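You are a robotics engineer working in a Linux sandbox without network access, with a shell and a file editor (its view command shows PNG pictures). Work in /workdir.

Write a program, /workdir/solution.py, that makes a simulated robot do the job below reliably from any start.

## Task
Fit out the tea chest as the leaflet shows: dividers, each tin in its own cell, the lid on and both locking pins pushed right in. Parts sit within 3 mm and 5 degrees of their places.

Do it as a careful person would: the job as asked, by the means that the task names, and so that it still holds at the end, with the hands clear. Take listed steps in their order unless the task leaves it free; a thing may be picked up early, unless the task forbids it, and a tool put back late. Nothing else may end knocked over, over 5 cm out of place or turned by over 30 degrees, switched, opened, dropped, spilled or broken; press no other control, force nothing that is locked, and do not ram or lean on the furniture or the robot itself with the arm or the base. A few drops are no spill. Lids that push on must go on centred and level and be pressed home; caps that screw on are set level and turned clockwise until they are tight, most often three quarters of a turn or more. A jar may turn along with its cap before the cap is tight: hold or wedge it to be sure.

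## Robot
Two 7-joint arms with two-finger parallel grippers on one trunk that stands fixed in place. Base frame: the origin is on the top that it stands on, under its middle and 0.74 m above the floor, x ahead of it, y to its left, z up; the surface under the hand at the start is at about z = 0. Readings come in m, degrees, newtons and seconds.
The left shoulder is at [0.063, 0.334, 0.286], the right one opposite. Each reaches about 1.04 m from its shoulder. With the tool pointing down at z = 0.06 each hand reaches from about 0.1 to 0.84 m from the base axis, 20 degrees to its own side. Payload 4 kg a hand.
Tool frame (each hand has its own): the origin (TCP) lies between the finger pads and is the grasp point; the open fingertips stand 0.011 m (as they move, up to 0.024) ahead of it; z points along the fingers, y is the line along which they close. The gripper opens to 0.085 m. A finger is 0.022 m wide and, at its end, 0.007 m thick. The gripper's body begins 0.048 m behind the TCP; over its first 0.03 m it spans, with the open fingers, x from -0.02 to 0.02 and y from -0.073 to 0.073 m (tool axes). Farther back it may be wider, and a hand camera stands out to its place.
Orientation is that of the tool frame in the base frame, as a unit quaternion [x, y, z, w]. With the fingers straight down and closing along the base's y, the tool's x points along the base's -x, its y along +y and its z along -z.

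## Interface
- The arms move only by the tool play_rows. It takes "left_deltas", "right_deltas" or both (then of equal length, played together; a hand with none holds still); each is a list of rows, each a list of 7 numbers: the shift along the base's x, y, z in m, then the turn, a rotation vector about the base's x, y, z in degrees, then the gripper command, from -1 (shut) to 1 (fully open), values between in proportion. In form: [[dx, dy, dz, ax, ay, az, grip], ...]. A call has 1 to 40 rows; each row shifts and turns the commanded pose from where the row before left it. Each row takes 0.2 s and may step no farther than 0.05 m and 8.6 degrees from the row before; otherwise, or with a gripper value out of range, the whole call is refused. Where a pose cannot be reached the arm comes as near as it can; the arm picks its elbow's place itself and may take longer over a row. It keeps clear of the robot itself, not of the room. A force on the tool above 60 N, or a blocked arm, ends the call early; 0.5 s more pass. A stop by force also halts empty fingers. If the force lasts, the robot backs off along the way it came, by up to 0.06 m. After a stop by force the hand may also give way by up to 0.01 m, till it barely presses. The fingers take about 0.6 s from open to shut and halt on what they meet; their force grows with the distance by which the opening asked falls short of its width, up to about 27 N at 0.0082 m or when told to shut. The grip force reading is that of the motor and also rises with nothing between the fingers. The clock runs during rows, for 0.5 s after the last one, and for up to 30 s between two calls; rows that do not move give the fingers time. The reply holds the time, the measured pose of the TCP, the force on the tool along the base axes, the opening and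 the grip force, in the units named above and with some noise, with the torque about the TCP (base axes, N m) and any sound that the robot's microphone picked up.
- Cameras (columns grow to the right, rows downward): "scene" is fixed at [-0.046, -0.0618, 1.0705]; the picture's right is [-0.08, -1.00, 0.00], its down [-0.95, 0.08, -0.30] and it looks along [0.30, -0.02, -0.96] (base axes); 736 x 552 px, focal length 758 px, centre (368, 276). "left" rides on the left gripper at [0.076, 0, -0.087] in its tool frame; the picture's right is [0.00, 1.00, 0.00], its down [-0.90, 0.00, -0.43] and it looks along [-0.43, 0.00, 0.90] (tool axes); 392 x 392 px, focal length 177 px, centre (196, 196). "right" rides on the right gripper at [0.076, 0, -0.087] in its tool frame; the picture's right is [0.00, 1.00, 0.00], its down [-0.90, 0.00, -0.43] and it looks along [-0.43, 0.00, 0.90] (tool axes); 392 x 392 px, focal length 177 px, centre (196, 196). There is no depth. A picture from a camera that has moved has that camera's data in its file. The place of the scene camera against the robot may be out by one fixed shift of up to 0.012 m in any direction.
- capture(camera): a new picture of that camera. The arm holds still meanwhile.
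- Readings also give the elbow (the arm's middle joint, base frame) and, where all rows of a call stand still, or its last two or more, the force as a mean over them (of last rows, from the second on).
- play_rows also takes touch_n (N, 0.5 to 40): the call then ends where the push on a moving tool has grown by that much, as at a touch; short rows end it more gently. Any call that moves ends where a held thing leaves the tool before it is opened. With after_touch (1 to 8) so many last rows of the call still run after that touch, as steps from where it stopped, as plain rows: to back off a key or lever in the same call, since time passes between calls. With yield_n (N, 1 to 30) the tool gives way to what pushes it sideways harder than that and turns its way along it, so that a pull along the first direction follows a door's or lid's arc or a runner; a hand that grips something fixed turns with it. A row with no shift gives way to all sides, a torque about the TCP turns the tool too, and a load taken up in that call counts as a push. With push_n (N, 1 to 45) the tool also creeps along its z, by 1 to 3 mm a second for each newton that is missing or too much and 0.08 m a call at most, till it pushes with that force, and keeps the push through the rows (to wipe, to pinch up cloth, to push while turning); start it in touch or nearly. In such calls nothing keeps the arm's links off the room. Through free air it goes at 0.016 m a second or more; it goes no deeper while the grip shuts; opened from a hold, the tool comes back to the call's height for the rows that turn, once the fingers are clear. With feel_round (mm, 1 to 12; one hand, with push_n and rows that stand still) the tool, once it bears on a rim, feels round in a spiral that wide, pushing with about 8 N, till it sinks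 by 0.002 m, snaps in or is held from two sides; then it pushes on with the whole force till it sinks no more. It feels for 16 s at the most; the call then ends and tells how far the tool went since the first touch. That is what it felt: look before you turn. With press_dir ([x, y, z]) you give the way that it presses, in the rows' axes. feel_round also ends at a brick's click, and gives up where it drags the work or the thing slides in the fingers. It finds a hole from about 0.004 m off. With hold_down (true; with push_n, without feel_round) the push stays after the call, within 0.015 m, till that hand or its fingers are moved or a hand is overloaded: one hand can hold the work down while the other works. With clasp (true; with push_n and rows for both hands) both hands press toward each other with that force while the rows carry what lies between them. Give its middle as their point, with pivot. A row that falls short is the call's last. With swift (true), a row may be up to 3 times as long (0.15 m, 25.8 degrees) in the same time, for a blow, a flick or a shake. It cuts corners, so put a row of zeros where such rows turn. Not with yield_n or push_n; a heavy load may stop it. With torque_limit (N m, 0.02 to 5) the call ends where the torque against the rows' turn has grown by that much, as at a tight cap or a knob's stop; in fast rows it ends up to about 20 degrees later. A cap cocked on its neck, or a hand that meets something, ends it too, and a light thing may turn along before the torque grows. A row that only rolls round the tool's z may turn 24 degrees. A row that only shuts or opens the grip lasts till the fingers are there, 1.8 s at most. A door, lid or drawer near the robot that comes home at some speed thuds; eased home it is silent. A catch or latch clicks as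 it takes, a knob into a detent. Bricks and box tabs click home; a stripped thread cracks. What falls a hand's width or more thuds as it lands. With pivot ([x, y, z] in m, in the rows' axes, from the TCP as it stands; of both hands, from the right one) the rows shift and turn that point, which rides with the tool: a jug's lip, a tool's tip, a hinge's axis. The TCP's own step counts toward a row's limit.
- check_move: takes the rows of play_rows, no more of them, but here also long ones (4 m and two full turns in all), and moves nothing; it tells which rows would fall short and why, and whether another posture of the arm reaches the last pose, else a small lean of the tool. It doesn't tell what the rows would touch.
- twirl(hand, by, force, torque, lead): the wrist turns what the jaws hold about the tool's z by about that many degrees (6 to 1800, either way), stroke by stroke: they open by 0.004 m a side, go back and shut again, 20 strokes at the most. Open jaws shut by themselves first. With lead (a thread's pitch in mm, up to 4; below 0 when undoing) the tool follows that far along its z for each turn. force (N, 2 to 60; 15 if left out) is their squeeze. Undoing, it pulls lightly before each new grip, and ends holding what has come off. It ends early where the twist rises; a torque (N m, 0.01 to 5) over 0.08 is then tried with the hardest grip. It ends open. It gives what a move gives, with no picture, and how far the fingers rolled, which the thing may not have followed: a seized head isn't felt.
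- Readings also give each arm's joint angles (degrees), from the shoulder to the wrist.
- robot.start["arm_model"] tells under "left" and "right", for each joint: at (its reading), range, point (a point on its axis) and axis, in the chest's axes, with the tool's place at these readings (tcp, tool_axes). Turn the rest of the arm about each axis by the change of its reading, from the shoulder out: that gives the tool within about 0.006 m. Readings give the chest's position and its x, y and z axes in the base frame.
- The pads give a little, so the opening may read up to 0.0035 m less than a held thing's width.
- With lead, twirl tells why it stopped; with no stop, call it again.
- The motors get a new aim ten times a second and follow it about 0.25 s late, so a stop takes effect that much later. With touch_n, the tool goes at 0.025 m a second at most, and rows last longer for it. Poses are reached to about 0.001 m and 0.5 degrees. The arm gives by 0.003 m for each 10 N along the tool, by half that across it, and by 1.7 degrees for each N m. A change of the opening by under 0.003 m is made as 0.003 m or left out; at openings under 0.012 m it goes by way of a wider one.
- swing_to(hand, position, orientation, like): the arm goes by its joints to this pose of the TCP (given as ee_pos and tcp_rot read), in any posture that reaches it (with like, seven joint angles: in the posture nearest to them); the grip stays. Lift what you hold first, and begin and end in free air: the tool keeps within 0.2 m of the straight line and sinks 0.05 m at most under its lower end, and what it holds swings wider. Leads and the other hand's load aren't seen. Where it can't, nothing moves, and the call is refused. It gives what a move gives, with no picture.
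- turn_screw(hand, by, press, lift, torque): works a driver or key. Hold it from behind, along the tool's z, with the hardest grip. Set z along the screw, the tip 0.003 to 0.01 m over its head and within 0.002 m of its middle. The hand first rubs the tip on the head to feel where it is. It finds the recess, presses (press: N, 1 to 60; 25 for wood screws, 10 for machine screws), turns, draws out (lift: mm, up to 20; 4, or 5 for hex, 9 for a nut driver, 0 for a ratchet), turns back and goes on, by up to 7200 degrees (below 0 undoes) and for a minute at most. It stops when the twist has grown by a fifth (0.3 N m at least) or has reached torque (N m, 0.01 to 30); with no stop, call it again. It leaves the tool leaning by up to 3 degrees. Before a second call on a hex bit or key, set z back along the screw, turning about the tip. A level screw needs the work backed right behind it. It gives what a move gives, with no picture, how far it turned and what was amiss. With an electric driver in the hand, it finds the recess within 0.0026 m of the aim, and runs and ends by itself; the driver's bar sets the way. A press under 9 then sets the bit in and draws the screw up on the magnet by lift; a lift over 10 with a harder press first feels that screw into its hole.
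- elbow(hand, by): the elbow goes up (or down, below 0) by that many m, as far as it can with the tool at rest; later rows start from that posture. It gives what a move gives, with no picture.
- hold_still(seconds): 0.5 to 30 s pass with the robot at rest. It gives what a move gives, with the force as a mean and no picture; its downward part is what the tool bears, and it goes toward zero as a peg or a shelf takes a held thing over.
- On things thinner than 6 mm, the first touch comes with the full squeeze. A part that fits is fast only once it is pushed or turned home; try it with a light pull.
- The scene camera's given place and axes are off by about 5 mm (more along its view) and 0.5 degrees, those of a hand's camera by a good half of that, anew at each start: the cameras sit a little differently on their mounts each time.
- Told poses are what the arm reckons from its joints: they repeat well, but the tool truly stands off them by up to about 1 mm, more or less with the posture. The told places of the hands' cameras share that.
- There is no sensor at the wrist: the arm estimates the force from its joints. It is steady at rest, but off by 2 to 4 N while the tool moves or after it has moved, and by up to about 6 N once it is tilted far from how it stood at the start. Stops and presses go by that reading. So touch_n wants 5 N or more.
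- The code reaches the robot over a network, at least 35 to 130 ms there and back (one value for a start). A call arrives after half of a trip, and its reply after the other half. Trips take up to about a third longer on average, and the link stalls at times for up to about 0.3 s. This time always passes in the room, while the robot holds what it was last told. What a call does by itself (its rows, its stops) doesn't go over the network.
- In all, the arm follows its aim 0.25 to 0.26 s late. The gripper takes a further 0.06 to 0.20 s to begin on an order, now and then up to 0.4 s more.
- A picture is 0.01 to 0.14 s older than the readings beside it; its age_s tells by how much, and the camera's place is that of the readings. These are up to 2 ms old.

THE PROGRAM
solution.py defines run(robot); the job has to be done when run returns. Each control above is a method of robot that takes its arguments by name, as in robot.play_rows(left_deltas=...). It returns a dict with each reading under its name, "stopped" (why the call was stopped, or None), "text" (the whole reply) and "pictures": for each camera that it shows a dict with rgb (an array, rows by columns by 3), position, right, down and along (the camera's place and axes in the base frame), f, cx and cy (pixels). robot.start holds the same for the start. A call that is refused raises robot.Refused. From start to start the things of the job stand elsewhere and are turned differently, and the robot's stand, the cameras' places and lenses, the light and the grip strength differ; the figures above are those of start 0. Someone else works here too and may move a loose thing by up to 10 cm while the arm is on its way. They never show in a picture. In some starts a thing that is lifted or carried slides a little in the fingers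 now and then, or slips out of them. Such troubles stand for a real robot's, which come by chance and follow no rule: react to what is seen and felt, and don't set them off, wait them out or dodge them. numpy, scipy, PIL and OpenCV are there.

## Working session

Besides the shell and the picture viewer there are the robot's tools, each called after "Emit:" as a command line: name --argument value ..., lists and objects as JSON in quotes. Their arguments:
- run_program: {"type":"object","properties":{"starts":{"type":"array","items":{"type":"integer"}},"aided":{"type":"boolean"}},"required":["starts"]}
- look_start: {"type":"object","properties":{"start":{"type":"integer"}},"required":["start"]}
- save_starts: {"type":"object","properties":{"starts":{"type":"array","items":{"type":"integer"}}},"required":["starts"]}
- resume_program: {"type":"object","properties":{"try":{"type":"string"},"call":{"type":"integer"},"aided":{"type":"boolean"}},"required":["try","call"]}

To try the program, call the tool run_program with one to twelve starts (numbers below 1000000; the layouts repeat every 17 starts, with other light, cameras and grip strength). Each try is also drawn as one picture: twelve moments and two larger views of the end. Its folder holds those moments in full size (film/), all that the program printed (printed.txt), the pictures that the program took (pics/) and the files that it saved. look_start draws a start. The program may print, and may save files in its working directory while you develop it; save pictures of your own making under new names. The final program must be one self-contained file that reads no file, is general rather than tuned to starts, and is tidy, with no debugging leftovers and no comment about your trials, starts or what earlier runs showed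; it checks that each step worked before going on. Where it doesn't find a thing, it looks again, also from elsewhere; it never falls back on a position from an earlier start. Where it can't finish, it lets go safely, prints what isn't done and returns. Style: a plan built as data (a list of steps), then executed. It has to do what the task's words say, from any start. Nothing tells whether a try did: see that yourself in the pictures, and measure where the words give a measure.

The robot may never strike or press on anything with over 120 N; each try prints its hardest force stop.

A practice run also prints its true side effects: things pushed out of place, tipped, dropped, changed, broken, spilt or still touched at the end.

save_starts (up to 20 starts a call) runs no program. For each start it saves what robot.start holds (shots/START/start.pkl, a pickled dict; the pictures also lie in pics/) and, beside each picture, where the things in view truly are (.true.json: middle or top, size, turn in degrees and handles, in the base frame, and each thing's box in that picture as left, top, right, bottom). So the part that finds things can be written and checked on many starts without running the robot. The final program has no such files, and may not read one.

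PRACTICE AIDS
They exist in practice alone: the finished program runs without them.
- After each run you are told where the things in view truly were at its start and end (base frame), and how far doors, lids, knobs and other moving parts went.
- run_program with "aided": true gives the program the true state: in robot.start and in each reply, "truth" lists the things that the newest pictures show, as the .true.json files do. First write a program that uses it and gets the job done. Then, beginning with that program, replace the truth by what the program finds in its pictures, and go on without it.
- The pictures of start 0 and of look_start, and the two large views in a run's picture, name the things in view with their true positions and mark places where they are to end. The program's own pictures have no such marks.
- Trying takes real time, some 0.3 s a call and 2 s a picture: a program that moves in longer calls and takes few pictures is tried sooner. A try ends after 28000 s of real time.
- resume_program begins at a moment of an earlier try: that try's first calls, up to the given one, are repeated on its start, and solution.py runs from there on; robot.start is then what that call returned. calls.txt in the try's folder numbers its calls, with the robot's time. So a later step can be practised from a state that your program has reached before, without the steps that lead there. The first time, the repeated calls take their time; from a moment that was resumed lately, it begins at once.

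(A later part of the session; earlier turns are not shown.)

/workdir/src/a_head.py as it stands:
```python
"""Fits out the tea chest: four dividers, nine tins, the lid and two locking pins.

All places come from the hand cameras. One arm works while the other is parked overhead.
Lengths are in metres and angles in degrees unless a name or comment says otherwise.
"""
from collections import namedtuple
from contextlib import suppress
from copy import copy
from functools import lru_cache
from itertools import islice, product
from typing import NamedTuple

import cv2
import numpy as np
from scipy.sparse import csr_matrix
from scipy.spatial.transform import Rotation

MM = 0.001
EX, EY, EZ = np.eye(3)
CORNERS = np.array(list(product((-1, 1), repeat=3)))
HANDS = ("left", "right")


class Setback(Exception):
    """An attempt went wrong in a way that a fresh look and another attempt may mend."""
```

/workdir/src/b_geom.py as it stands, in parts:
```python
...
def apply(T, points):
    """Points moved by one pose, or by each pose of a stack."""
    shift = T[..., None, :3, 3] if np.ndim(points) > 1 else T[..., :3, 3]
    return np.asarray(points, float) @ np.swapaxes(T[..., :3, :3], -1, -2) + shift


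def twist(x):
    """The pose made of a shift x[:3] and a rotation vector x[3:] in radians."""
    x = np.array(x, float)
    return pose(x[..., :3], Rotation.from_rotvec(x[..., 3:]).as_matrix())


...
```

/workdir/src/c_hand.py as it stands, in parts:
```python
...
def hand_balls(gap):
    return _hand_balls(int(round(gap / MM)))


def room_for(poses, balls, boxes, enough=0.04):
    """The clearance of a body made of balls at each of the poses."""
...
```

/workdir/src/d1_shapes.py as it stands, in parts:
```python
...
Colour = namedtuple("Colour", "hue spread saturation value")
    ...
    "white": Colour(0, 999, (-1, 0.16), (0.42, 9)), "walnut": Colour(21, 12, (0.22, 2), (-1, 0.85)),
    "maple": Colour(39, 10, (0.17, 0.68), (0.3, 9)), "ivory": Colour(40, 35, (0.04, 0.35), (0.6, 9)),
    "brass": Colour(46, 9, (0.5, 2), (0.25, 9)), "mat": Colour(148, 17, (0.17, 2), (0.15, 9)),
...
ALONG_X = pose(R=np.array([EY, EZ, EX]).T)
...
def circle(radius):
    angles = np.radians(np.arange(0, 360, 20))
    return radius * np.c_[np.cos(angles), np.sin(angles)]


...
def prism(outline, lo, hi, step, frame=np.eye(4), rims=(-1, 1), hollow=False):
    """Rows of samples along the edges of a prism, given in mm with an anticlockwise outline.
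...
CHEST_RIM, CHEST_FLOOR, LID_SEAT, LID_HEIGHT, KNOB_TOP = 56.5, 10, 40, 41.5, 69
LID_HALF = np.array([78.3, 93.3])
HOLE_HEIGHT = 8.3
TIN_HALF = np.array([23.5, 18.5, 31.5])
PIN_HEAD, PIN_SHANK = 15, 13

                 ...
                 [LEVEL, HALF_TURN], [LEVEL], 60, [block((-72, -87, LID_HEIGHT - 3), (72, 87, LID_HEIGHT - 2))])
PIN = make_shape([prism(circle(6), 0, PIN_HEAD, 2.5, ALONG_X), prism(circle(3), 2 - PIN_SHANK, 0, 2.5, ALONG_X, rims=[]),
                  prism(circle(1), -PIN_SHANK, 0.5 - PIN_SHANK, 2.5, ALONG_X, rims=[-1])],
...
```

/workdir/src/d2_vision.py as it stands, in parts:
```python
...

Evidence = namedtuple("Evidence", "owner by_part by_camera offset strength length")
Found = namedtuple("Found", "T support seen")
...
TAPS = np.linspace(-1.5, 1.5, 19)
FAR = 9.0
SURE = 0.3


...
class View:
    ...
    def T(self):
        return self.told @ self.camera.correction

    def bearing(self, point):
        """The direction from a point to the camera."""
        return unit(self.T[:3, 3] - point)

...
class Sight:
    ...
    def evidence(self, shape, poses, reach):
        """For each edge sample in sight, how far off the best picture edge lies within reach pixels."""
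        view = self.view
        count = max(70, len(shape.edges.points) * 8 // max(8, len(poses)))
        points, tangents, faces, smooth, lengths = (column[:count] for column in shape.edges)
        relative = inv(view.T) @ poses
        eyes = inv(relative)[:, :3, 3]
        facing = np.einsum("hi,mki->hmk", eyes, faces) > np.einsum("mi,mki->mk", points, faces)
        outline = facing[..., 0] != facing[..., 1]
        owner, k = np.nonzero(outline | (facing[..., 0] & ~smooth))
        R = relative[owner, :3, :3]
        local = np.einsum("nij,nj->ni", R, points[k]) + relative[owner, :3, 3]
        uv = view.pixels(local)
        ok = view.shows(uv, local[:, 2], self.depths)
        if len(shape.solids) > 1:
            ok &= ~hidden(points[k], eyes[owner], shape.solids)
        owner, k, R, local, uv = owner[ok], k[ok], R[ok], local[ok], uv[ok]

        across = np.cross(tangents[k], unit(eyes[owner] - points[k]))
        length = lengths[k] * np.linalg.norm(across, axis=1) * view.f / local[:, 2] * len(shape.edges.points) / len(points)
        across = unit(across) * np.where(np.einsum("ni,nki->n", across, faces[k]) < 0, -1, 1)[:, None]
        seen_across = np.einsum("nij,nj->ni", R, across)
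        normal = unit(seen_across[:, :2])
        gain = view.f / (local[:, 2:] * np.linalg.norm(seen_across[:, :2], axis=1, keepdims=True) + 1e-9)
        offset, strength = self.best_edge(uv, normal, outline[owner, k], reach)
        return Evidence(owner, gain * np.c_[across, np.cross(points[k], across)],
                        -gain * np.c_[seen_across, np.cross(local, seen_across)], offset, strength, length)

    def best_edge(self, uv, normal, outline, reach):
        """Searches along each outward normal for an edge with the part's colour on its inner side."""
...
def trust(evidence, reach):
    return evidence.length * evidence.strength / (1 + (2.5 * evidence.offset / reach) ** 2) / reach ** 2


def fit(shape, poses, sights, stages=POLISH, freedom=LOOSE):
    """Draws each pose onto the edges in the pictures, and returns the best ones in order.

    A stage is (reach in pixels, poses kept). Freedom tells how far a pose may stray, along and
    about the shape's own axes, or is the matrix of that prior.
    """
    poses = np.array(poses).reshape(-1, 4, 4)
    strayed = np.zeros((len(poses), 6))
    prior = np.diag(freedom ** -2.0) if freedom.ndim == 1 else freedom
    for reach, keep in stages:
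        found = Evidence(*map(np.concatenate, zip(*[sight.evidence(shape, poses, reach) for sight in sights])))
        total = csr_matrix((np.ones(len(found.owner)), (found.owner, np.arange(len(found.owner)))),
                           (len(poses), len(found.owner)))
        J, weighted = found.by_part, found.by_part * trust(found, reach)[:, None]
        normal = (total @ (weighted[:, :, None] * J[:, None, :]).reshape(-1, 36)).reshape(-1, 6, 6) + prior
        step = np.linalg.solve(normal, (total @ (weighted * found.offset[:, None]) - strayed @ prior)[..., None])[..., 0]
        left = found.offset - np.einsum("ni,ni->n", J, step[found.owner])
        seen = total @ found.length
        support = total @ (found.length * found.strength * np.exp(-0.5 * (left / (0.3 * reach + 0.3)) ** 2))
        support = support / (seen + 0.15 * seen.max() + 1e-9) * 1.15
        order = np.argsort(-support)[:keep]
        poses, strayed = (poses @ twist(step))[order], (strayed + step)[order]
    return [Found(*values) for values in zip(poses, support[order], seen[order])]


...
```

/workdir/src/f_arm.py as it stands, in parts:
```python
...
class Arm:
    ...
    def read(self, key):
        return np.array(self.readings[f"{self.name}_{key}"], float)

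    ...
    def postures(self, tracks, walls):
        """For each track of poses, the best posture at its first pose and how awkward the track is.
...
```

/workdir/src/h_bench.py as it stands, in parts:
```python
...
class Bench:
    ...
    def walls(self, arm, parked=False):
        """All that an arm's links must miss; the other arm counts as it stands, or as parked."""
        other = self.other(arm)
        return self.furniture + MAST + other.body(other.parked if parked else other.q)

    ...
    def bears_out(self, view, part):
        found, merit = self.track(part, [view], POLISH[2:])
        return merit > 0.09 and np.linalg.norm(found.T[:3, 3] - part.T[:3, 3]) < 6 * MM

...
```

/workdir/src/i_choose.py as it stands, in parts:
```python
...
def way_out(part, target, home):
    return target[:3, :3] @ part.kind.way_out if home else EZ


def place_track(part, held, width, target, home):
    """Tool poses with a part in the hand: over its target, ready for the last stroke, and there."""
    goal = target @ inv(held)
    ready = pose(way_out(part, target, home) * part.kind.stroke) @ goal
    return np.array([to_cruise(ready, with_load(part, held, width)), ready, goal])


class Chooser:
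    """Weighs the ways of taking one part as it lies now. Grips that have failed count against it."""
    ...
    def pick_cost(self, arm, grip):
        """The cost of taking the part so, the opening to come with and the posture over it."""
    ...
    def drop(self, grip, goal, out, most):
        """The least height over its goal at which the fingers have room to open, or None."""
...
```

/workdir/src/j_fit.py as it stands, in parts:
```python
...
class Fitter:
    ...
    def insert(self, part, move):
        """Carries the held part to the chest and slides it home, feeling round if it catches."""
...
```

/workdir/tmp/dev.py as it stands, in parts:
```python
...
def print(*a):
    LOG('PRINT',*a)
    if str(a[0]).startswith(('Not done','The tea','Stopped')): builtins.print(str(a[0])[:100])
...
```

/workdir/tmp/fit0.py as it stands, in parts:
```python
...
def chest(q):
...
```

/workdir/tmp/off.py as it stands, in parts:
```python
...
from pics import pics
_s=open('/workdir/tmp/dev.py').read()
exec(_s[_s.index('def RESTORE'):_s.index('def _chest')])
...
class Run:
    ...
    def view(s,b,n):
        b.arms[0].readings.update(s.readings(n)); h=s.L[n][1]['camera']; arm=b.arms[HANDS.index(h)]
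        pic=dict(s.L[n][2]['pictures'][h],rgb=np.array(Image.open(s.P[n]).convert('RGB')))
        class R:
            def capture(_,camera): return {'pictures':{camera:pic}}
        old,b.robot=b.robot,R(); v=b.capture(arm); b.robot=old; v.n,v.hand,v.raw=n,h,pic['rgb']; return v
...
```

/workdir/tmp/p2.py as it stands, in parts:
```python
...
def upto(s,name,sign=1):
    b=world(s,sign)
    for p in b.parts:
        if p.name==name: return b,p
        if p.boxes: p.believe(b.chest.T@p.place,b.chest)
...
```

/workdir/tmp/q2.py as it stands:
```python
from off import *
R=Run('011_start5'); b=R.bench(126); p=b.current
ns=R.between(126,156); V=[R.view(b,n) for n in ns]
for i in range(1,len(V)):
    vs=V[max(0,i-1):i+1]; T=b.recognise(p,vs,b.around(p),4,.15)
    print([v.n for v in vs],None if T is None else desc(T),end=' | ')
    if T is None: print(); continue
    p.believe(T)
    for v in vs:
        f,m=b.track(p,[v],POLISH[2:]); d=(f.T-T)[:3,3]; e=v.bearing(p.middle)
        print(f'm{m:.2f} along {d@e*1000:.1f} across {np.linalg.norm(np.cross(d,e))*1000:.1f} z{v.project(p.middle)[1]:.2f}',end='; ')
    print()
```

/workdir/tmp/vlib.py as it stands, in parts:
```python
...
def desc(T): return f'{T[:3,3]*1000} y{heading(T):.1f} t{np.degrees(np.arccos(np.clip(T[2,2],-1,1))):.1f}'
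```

```bash
cd /workdir; cat > tmp/ed.py <<'E'
def sub(p,a,b):
    p='/workdir/'+p; s=open(p).read(); assert s.count(a)==1,(p,a[:60],s.count(a)); open(p,'w').write(s.replace(a,b))
E
python3 - <<'E'
import sys; sys.path.insert(0,'/workdir/tmp')
from ed import sub
sub('src/d1_shapes.py','"ivory": Colour(40, 35, (0.04, 0.35), (0.6, 9))','"ivory": Colour(43, 18, (0.07, 0.34), (0.1, 9))')
sub('src/d1_shapes.py','LID_HALF = np.array([78.3, 93.3])\nHOLE_HEIGHT = 8.3','LID_HALF = np.array([78.5, 93.5])\nHOLE_HEIGHT = 8.1')
sub('src/d1_shapes.py','PIN_HEAD, PIN_SHANK = 15, 13','PIN_HEAD, PIN_SHANK = 15, 12')
sub('src/d1_shapes.py','prism(circle(3), 2 - PIN_SHANK, 0, 2.5, ALONG_X, rims=[])','prism(circle(3), 2.5 - PIN_SHANK, 0, 2.5, ALONG_X, rims=[])')
sub('src/d2_vision.py','''"owner by_part by_camera offset strength length")''','''"owner by_part by_camera outline offset strength length")''')
sub('src/d2_vision.py','''        offset, strength = self.best_edge(uv, normal, outline[owner, k], reach)
        return Evidence(owner, gain * np.c_[across, np.cross(points[k], across)],
                        -gain * np.c_[seen_across, np.cross(local, seen_across)], offset, strength, length)''','''        return Evidence(owner, gain * np.c_[across, np.cross(points[k], across)],
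                        -gain * np.c_[seen_across, np.cross(local, seen_across)], outline[owner, k],
                        *self.best_edge(uv, normal, outline[owner, k], reach), length)''')
sub('src/d2_vision.py','''    about the shape's own axes, or is the matrix of that prior.
    """
    poses = np.array(poses).reshape(-1, 4, 4)
    strayed = np.zeros((len(poses), 6))
    prior = np.diag(freedom ** -2.0) if freedom.ndim == 1 else freedom
''','''    about the shape's own axes, or is the matrix of that prior. A seventh unknown is how far
    the lens makes outlines swell.
    """
    poses = np.array(poses).reshape(-1, 4, 4)
    strayed = np.zeros((len(poses), 7))
    prior = block_diag(np.diag(freedom ** -2.0) if freedom.ndim == 1 else freedom, SWELL ** -2)
''')
sub('src/d2_vision.py','''        J, weighted = found.by_part, found.by_part * trust(found, reach)[:, None]
        normal = (total @ (weighted[:, :, None] * J[:, None, :]).reshape(-1, 36)).reshape(-1, 6, 6) + prior''','''        J = np.c_[found.by_part, found.outline]
        weighted = J * trust(found, reach)[:, None]
        normal = (total @ (weighted[:, :, None] * J[:, None, :]).reshape(-1, 49)).reshape(-1, 7, 7) + prior''')
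sub('src/d2_vision.py','''        poses, strayed = (poses @ twist(step))[order], (strayed + step)[order]''','''        step[:, 6] = 0
        poses, strayed = (poses @ twist(step[:, :6]))[order], (strayed + step)[order]''')
sub('src/d2_vision.py','FAR = 9.0\n','FAR = 9.0\nSWELL = 0.6\n')
sub('src/a_head.py','from scipy.sparse','from scipy.linalg import block_diag\nfrom scipy.sparse')
sub('src/h_bench.py','''        return merit > 0.09 and np.linalg.norm(found.T[:3, 3] - part.T[:3, 3]) < 6 * MM''','''        shift = apply(found.T, part.shape.middle) - part.middle
        return merit > 0.09 and np.linalg.norm(np.cross(shift, view.bearing(part.middle))) < 4 * MM''')
E
python3 tmp/q2.py; cat > tmp/p4.py <<'E'
from p2 import *
b,p=upto(0,'right pin'); print(desc(p.T),desc(b.chest.T)); c=Chooser(b,p,[]); targets=p.place@p.shape.symmetries
for a in b.arms:
  for g in p.kind.grips[:2]:
    out=[]
    for t in targets:
        tr=place_track(p,inv(g.T),g.width,b.chest.T@t,True); w=c.walls[a]
        out.append(f"{a.postures(tr[None],w)[1][0]:.1f}/{room_for(tr,hand_balls(g.width+LET_GO),w+a.column).min()*1000:.0f}/{c.drop(g,tr[2],way_out(p,b.chest.T@t,True),0)}")
    print(a.name,g.cost,f'pick {c.pick_cost(a,g)[0]:.1f}',out)
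E
python3 tmp/p4.py
```

```text
[128, 131] [ 441.73 -121.11   18.34] y-87.6 t0.0 | m0.63 along -10.4 across 0.6 z0.14; m0.48 along -7.6 across 1.0 z0.21; 
[131, 134] [ 441.31 -122.82   17.34] y-86.9 t0.0 | m0.49 along -8.2 across 0.2 z0.21; m0.64 along -0.7 across 0.0 z0.14; 
[134, 137] [ 442.3  -121.79   20.58] y-87.5 t0.0 | m0.63 along -3.6 across 0.4 z0.14; m0.59 along -5.7 across 0.5 z0.14; 
[137, 140] [ 442.32 -121.27   20.48] y-87.3 t0.0 | m0.58 along -5.2 across 0.0 z0.14; m0.53 along -6.8 across 0.1 z0.14; 
[140, 143] [ 442.51 -121.34   19.73] y-87.4 t0.0 | m0.53 along -5.9 across 0.2 z0.14; m0.47 along -5.9 across 0.4 z0.21; 
[143, 145] [ 441.45 -122.43   18.3 ] y-88.0 t0.0 | m0.48 along -7.4 across 0.4 z0.21; m0.66 along 0.7 across 0.0 z0.14; 
[145, 149] [ 442.42 -122.09   21.1 ] y-87.9 t0.0 | m0.65 along -1.6 across 0.4 z0.14; m0.53 along -10.7 across 0.6 z0.14; 
[149, 153] [ 442.37 -121.77   21.25] y-87.7 t0.0 | m0.53 along -10.9 across 0.4 z0.14; m0.64 along -3.4 across 0.5 z0.14; 
[153, 155] [ 440.98 -122.24   17.19] y-87.8 t0.0 | m0.64 along -0.6 across 0.1 z0.14; m0.66 along 0.2 across 0.1 z0.14; 
[ 404. -388.   19.] y-89.0 t0.0 [ 283.6 -125.     0. ] y0.0 t0.0
left 2.0 pick inf ['0.0/40/None', '0.1/40/None', '0.2/40/None', '0.5/40/0.0', '0.8/40/None', '1.8/39/None', 'inf/-3/None']
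left 0.0 pick inf ['0.0/40/None', '0.0/40/None', '0.0/40/None', '0.0/40/0.0', '0.0/40/None', '0.5/39/None', 'inf/-3/None']
right 2.0 pick 0.8 ['0.0/40/None', '0.0/40/None', '0.4/40/None', 'inf/40/0.0', 'inf/40/None', 'inf/39/None', 'inf/-3/None']
right 0.0 pick 0.8 ['0.0/40/None', '0.0/40/None', '0.4/40/None', 'inf/40/0.0', 'inf/40/None', 'inf/39/None', 'inf/-3/None']
```

```bash
cd /workdir && wc -l src/*.py && ls tmp runs
```

```text
   26 src/a_head.py
  145 src/b_geom.py
   57 src/c_hand.py
  129 src/d1_shapes.py
  325 src/d2_vision.py
   83 src/e_kin.py
  206 src/f_arm.py
  112 src/g_parts.py
  345 src/h_bench.py
  162 src/i_choose.py
  253 src/j_fit.py
 1843 total
runs:
002_start0
003_start0
004_start0
005_start1
005_start10
005_start13
005_start16
005_start2
005_start4
005_start6
005_start8
006_start0
007_start0
008_start0
009_start0
010_start0
010_start11
010_start5
011_start11
011_start5
012_start11

tmp:
a.png
b.png
c.png
cal.pkl
col.py
dev.py
ed.py
exp1.py
fit0.py
fit1.py
fit2.py
fit3.py
geo.py
leaf.py
log.sh
m0.png
m12.png
m16.png
m4.png
m8.png
mk.sh
mont.py
o_004_start0.png
o_005_start1.png
o_005_start10.png
o_005_start13.png
o_005_start16.png
o_005_start2.png
o_005_start4.png
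o_005_start6.png
o_005_start8.png
off.py
p1.py
p2.py
p3.py
p4.py
pics.py
q1.py
q2.py
rec.py
sheet.py
t1.py
t10.py
t11.py
t12.py
t2.py
t3.py
t4.py
t5.py
t6.py
t7.py
t8.py
t9.py
tab.py
vlib.py
x1.py
x2.py
x3.py
x4.py
x5.py
xlib.py
```

```bash
cd /workdir && cat src/a_head.py src/b_geom.py src/c_hand.py src/d1_shapes.py
```

```text
"""Fits out the tea chest: four dividers, nine tins, the lid and two locking pins.

All places come from the hand cameras. One arm works while the other is parked overhead.
Lengths are in metres and angles in degrees unless a name or comment says otherwise.
"""
from collections import namedtuple
from contextlib import suppress
from copy import copy
from functools import lru_cache
from itertools import islice, product
from typing import NamedTuple

import cv2
import numpy as np
from scipy.linalg import block_diag
from scipy.sparse import csr_matrix
from scipy.spatial.transform import Rotation

MM = 0.001
EX, EY, EZ = np.eye(3)
CORNERS = np.array(list(product((-1, 1), repeat=3)))
HANDS = ("left", "right")


class Setback(Exception):
    """An attempt went wrong in a way that a fresh look and another attempt may mend."""


# ---------------------------------------------------------------- geometry

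def unit(v):
    v = np.asarray(v, float)
    return v / (np.linalg.norm(v, axis=-1, keepdims=True) + 1e-12)


def turn(axis, degrees):
    return Rotation.from_rotvec(unit(axis) * np.radians(degrees)).as_matrix()


def pose(p=(0, 0, 0), R=np.eye(3)):
    p, R = np.asarray(p, float), np.asarray(R, float)
    T = np.zeros(np.broadcast_shapes(p.shape[:-1], R.shape[:-2]) + (4, 4))
    T[..., :3, :3], T[..., :3, 3], T[..., 3, 3] = R, p, 1
    return T


def inv(T):
    Rt = np.swapaxes(T[..., :3, :3], -1, -2)
    return pose(-(Rt @ T[..., :3, 3:])[..., 0], Rt)


def apply(T, points):
    """Points moved by one pose, or by each pose of a stack."""
    shift = T[..., None, :3, 3] if np.ndim(points) > 1 else T[..., :3, 3]
    return np.asarray(points, float) @ np.swapaxes(T[..., :3, :3], -1, -2) + shift


def twist(x):
    """The pose made of a shift x[:3] and a rotation vector x[3:] in radians."""
    x = np.array(x, float)
    return pose(x[..., :3], Rotation.from_rotvec(x[..., 3:]).as_matrix())


def untwist(T):
    return np.concatenate([T[..., :3, 3], Rotation.from_matrix(T[..., :3, :3]).as_rotvec()], -1)


def apart(A, B):
    """The distance and the angle between two poses."""
    x = untwist(inv(A) @ B)
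    return np.linalg.norm(x[..., :3], axis=-1), np.degrees(np.linalg.norm(x[..., 3:], axis=-1))


def raised(T, height):
    return pose(np.multiply.outer(height, EZ)) @ T


def tilt(T):
    """How far the fingers at a tool pose point away from straight down."""
    return np.degrees(np.arccos(np.clip(-T[..., 2, 2], -1, 1)))


def nearest(poses, T):
    """Of some poses, the one that is turned most like T."""
    return poses[apart(T, poses)[1].argmin()]


def heading(T):
    return np.degrees(np.arctan2(T[1, 0], T[0, 0]))


def levelled(T, z):
    return pose([T[0, 3], T[1, 3], z], turn(EZ, heading(T)))


def downward(yaw):
    """The tool's rotation with the fingers straight down."""
    return turn(EZ, yaw) @ np.diag([-1.0, 1.0, -1.0])


Box = namedtuple("Box", "T half radius", defaults=(0.0,))


def block(lo, hi, scale=MM):
    lo, hi = np.multiply(lo, scale), np.multiply(hi, scale)
    return Box(pose((lo + hi) / 2), np.abs(hi - lo) / 2)


def capsule(a, b, radius):
    axis = np.subtract(b, a)
    R = Rotation.align_vectors([unit(axis)], [EZ])[0].as_matrix()
    return Box(pose(np.add(a, b) / 2, R), EZ * np.linalg.norm(axis) / 2, radius)


def moved(T, boxes):
    return [Box(T @ box.T, box.half, box.radius) for box in boxes]


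def distance(box, points):
    d = np.abs((points - box.T[:3, 3]) @ box.T[:3, :3]) - box.half
    outside = np.maximum(d, 0)
    return np.sqrt(np.einsum("...i,...i", outside, outside)) + np.minimum(d.max(-1), 0) - box.radius


def least_distance(boxes, points):
    least = np.full(len(points), np.inf)
    for box in boxes:
        np.minimum(least, distance(box, points), out=least)
    return least


def clearance(centres, radii, boxes, enough=0.04):
    """For each set of balls in centres[..., n, 3], the least room that the boxes leave it."""
    least = np.full(centres.shape[:-2], enough)
    flat = centres.reshape(-1, *centres.shape[-2:])
    lo, hi = flat.min(0), flat.max(0)
    reach = np.linalg.norm(hi - lo, axis=1) / 2 + radii + enough
    for box in boxes:
        near = distance(box, (lo + hi) / 2) < reach
        if near.any():
            least = np.minimum(least, (distance(box, centres[..., near, :]) - radii[near]).min(-1))
    return least


def hidden(points, eye, boxes, shrink=0.2 * MM):
    """Which points have a box between them and the eye."""
    result = np.zeros(points.shape[:-1], bool)
    for box in boxes:
        start = (points - box.T[:3, 3]) @ box.T[:3, :3]
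        ray = (eye - points) @ box.T[:3, :3] + 1e-12
        half = box.half + box.radius - shrink
        a, b = (-half - start) / ray, (half - start) / ray
        enter, leave = np.minimum(a, b).max(-1), np.maximum(a, b).min(-1)
        result |= (leave > np.maximum(enter, 0)) & (enter < 1)
    return result


def lowest(T, balls):
    """The height of the lowest point of a body made of balls, at one pose or at each of a stack."""
    return (T[..., 2, :3] @ balls[:, :3].T - balls[:, 3]).min(-1) + T[..., 2, 3]


def skin(boxes, step):
    """Balls of no radius over the surfaces of the boxes."""
    balls = []
    for box in boxes:
        half = box.half + box.radius
        grid = np.array(list(product(*[np.linspace(-h, h, 2 + int(2 * h / step)) for h in half])))
        grid = apply(box.T, grid[np.isclose(np.abs(grid), half).any(1)])
        balls.append(np.c_[grid, np.zeros(len(grid))])
    return np.vstack(balls)


# ---------------------------------------------------------------- the robot's body

FULL_GAP = 85 * MM
PALM = [block((-20, -75, -105), (20, 75, -28)), block((40, -45, -175), (103, 45, -80)),
        capsule((0, 0, -0.12), (0, 0, -0.31), 0.046)]
MAST = [capsule((0, 0, 0), (0, 0, 0.06), 0.048), block((-110, -28, 75), (78, 28, 118)),
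        capsule((0, 0, 0.1), (-0.15, -0.02, 0.71), 0.025), capsule((-0.12, -0.06, 0.82), (-0.12, 0.04, 0.82), 0.08)]


def fingertip(gap):
    """How far the fingertips stand ahead of the TCP at this opening."""
    link = 56.5 * MM
    return 11 * MM + 0.913 * (np.sqrt(link ** 2 - (gap / 2 - 5 * MM) ** 2) - np.sqrt(link ** 2 - (37.5 * MM) ** 2))


def finger_boxes(gap):
    """Pads and finger backs in the tool frame."""
    y, z = gap / 2 / MM, fingertip(gap) / MM
    return [box for s in (1, -1) for box in (block((-11, s * y, z - 37.5), (11, s * (y + 7), z)),
                                             block((-7.5, s * (y + 7), z - 40), (7.5, s * (y + 14), z - 6)))]


@lru_cache(maxsize=None)
def linkage_balls(gap_mm):
    """Balls (x, y, z, radius) that fill the hand behind its fingers, in the tool frame."""
    y, z, shut = gap_mm / 2, fingertip(gap_mm * MM) / MM, 1 - gap_mm / 85
    knuckle, joint = np.array([y + 7.5, z - 44]), np.array([y + 26, z - 50])
    crank = np.array([62 + 12 * shut - 17 * shut ** 2, -92 + 24 * shut])
    links = [(knuckle, joint, 4, (-7, 7), 7.5), (joint, crank, 6, (-7, 7), 8),
             (knuckle, (12.7, -83), 7, (-13, 0, 13), 7), ((0, -68), (20, -70), 3, (-5, 5), 17),
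             ((0, -95), (25, -95), 2, (-8, 8), 28), ((0, -158), (30, -158), 3, (40, 62), 19)]
    balls = [(x, s * p[0], p[1], r) for a, b, n, xs, r in links
             for p in np.linspace(a, b, n) for x in xs for s in (1, -1)]
    balls += [(0, 0, back, 43) for back in range(-125, -311, -23)]
    balls += [(79, 0, -102, 24), (50, 0, -118, 14)]
    return np.array(balls) * MM


@lru_cache(maxsize=None)
def _hand_balls(gap_mm):
    return np.vstack([skin(finger_boxes(gap_mm * MM), 5.6 * MM), linkage_balls(gap_mm)])


def hand_balls(gap):
    return _hand_balls(int(round(gap / MM)))


def room_for(poses, balls, boxes, enough=0.04):
    """The clearance of a body made of balls at each of the poses."""
    poses = np.asarray(poses)
    if poses.ndim == 2:
        return float(room_for(poses[None], balls, boxes, enough)[0])
    parts = [clearance(apply(poses[i:i + 64], balls[:, :3]), balls[:, 3], boxes, enough)
             for i in range(0, len(poses), 64)]
    return np.concatenate(parts) if parts else np.zeros(0)


# ---------------------------------------------------------------- what the parts look like

Colour = namedtuple("Colour", "hue spread saturation value")
COLOURS = {
    "red": Colour(2, 12, (0.3, 2), (0.25, 9)), "orange": Colour(21, 8, (0.58, 2), (0.4, 9)),
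    "yellow": Colour(48, 8, (0.58, 2), (0.3, 9)), "green": Colour(113, 19, (0.24, 2), (0.15, 9)),
    "blue": Colour(221, 16, (0.33, 2), (0.25, 9)), "purple": Colour(270, 22, (0.2, 2), (0.15, 9)),
    "pink": Colour(338, 14, (0.18, 0.52), (0.25, 9)), "black": Colour(0, 999, (-1, 0.4), (-1, 0.42)),
    "white": Colour(0, 999, (-1, 0.16), (0.42, 9)), "walnut": Colour(21, 12, (0.22, 2), (-1, 0.85)),
    "maple": Colour(39, 10, (0.17, 0.68), (0.3, 9)), "ivory": Colour(43, 18, (0.07, 0.34), (0.1, 9)),
    "brass": Colour(46, 9, (0.5, 2), (0.25, 9)), "mat": Colour(148, 17, (0.17, 2), (0.15, 9)),
}

Edges = namedtuple("Edges", "points tangents faces smooth lengths")
Shape = namedtuple("Shape", "edges solids hull core middle symmetries rests girth")
ALONG_X = pose(R=np.array([EY, EZ, EX]).T)
ALONG_Y = pose(R=np.array([EX, EZ, -EY]).T)


def rectangle(x, y, rounding=0.0):
    angles = np.radians([0, 30, 60, 90] if rounding else [0])
    corner = np.c_[np.cos(angles), np.sin(angles)] * rounding + (x - rounding, y - rounding)
    return np.vstack([corner, corner[::-1] * (-1, 1), -corner, corner[::-1] * (1, -1)])


def circle(radius):
    angles = np.radians(np.arange(0, 360, 20))
    return radius * np.c_[np.cos(angles), np.sin(angles)]


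def mirrored(half):
    return np.vstack([half, np.array(half[::-1]) * (-1, 1)])


def prism(outline, lo, hi, step, frame=np.eye(4), rims=(-1, 1), hollow=False):
    """Rows of samples along the edges of a prism, given in mm with an anticlockwise outline.

    A row holds the point, the tangent, the normals of the two faces that meet there, whether
    they meet smoothly (so that only a silhouette shows) and the length that the sample stands for.
    """
    corners = np.c_[outline, np.zeros(len(outline))]
    ends = np.roll(corners, -1, 0)
    sides = np.cross(unit(ends - corners), EZ) * (-1 if hollow else 1)
    lines = []
    for a, b, side, before in zip(corners, ends, sides, np.roll(sides, 1, 0)):
        lines.append((a + lo * EZ, a + hi * EZ, side, before, side @ before > 0.8))
        for rim in rims:
            z = (hi if rim > 0 else lo) * EZ
            lines.append((a + z, b + z, side, EZ if hollow else rim * EZ, False))
    rows, R = [], frame[:3, :3]
    for a, b, one, other, smooth in lines:
        length = np.linalg.norm(b - a)
        count = max(1, round(length / step))
        for t in (np.arange(count) + 0.5) / count:
            rows.append([*apply(frame, (a + t * (b - a)) * MM), *R @ unit(b - a), *R @ one, *R @ other,
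                         smooth, length / count * MM])
    return np.array(rows)


def make_shape(prisms, solids, symmetries, rests, girth, core=None):
    """Rests are the ways the shape may lie on the plane z = 0; girth is about half its width.

    The core is a region that nothing else can take up, even if the pose is a little off.
    """
    rows = np.vstack(prisms)
    rows = rows[np.random.default_rng(0).permutation(len(rows))]
    edges = Edges(rows[:, :3], rows[:, 3:6], rows[:, 6:12].reshape(-1, 2, 3), rows[:, 12] > 0, rows[:, 13])
    lying = [pose(-EZ * (edges.points @ R[2]).min(), R) for R in rests]
    core = skin([Box(solids[0].T, np.maximum(solids[0].half - 4.5 * MM, MM / 10))] if core is None else core, 3 * MM)
    return Shape(edges, solids, skin(solids, 12 * MM), core[:, :3], edges.points.mean(0), pose(R=symmetries),
                 np.array(lying), girth * MM)


def patch(half_length, lines, normal):
    """Points with their normal, on lines along x that pass through the given (y, z)."""
    return np.array([[x * MM, y * MM, z * MM, *normal] for y, z in lines
                     for x in np.linspace(-half_length, half_length, 12)])


LEVEL, HALF_TURN = np.eye(3), turn(EZ, 180)
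CHEST_RIM, CHEST_FLOOR, LID_SEAT, LID_HEIGHT, KNOB_TOP = 56.5, 10, 40, 41.5, 69
LID_HALF = np.array([78.5, 93.5])
HOLE_HEIGHT = 8.1
TIN_HALF = np.array([23.5, 18.5, 31.5])
PIN_HEAD, PIN_SHANK = 15, 12


def make_chest():
    quarter = np.array([(65, 24.5), (68, 24.5), (68, 30.5), (65, 30.5), (65, 80),
                        (25.5, 80), (25.5, 83), (19.5, 83), (19.5, 80)])
    half = mirrored(quarter)
    walls = [block((sx * x0, sy * y0, 0), (sx * x, sy * y, z))
             for x, y, z in ((72, 87, CHEST_RIM), (78.5, 93.5, 38))
             for sx, sy, x0, y0 in ((1, 1, 68, -y), (-1, 1, 68, -y), (1, 1, -x, 83), (1, -1, -x, 83))]
    prisms = [prism(rectangle(78.5, 93.5), 0, 38, 8), prism(rectangle(72, 87), 38, CHEST_RIM, 6, rims=[1]),
              prism(np.vstack([half, -half]), CHEST_RIM - 6, CHEST_RIM, 7, rims=[1], hollow=True)]
    return make_shape(prisms, walls + [block((-72, -87, 0), (72, 87, CHEST_FLOOR))], [LEVEL, HALF_TURN], [LEVEL], 60)


def make_divider(half_length, slot, slots_up):
    foot = [(half_length - 1.5, -20), (half_length, -13), (half_length, 20)]
    if slots_up:
        half = foot + [(slot + 5.6, 20), (slot + 3, 15), (slot + 3, 0), (slot - 3, 0), (slot - 3, 20)]
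    else:
        half = [(slot - 4.5, -20), (slot - 2.7, -15), (slot - 2.7, 0), (slot + 2.7, 0), (slot + 2.7, -15),
                (slot + 4.5, -20)] + foot
    return make_shape([prism(mirrored(half), -2.3, 2.3, 6, ALONG_Y)],
                      [block((-half_length, -2.3, -20), (half_length, 2.3, 20))], [LEVEL, HALF_TURN],
                      [LEVEL, turn(EX, 90), turn(EX, 45), turn(EX, -45)], 12, [block((-12, -0.1, -15), (12, 0.1, 15))])


CHEST = make_chest()
LONG_DIVIDER = make_divider(82, 27.5, True)
SHORT_DIVIDER = make_divider(67, 22.5, False)
TIN = make_shape([prism(rectangle(23, 18.2, 5.3), -29.8, 31.2, 5)], [block(-TIN_HALF, TIN_HALF)],
                 [LEVEL, HALF_TURN], [LEVEL] + [turn(axis, a) for axis in (EX, EY) for a in (90, 22, -22, 48, -48)], 15)
TIN_PRINTED = np.vstack([patch(13, [(y, 31) for y in (-2, 0, 2)], EZ)]
                        + [patch(14, [(18.2 * s, z) for z in (-26, -24, -18, -16)], s * EY) for s in (1, -1)])
TIN_PLAIN = np.vstack([patch(13, [(y, -30) for y in (-2, 0, 2)], -EZ), patch(13, [(-11, 31), (11, 31)], EZ)]
                      + [patch(14, [(18.2 * s, z) for z in (26, 24, 18, 16)], s * EY) for s in (1, -1)])
LID = make_shape([prism(rectangle(*LID_HALF), 0, LID_HEIGHT, 7), prism(circle(13), 56, 65, 5, rims=[])],
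                 [block((*-LID_HALF, 0), (*LID_HALF, LID_HEIGHT)), block((-12, -12, LID_HEIGHT), (12, 12, KNOB_TOP))],
                 [LEVEL, HALF_TURN], [LEVEL], 60, [block((-72, -87, LID_HEIGHT - 3), (72, 87, LID_HEIGHT - 2))])
PIN = make_shape([prism(circle(6), 0, PIN_HEAD, 2.5, ALONG_X), prism(circle(3), 2.5 - PIN_SHANK, 0, 2.5, ALONG_X, rims=[]),
                  prism(circle(1), -PIN_SHANK, 0.5 - PIN_SHANK, 2.5, ALONG_X, rims=[-1])],
                 [block((0, -4.5, -4.5), (PIN_HEAD, 4.5, 4.5)), block((-PIN_SHANK, -0.5, -0.5), (0, 0.5, 0.5))],
                 [turn(EX, roll) for roll in range(-30, 31, 10)], [LEVEL], 5)
```

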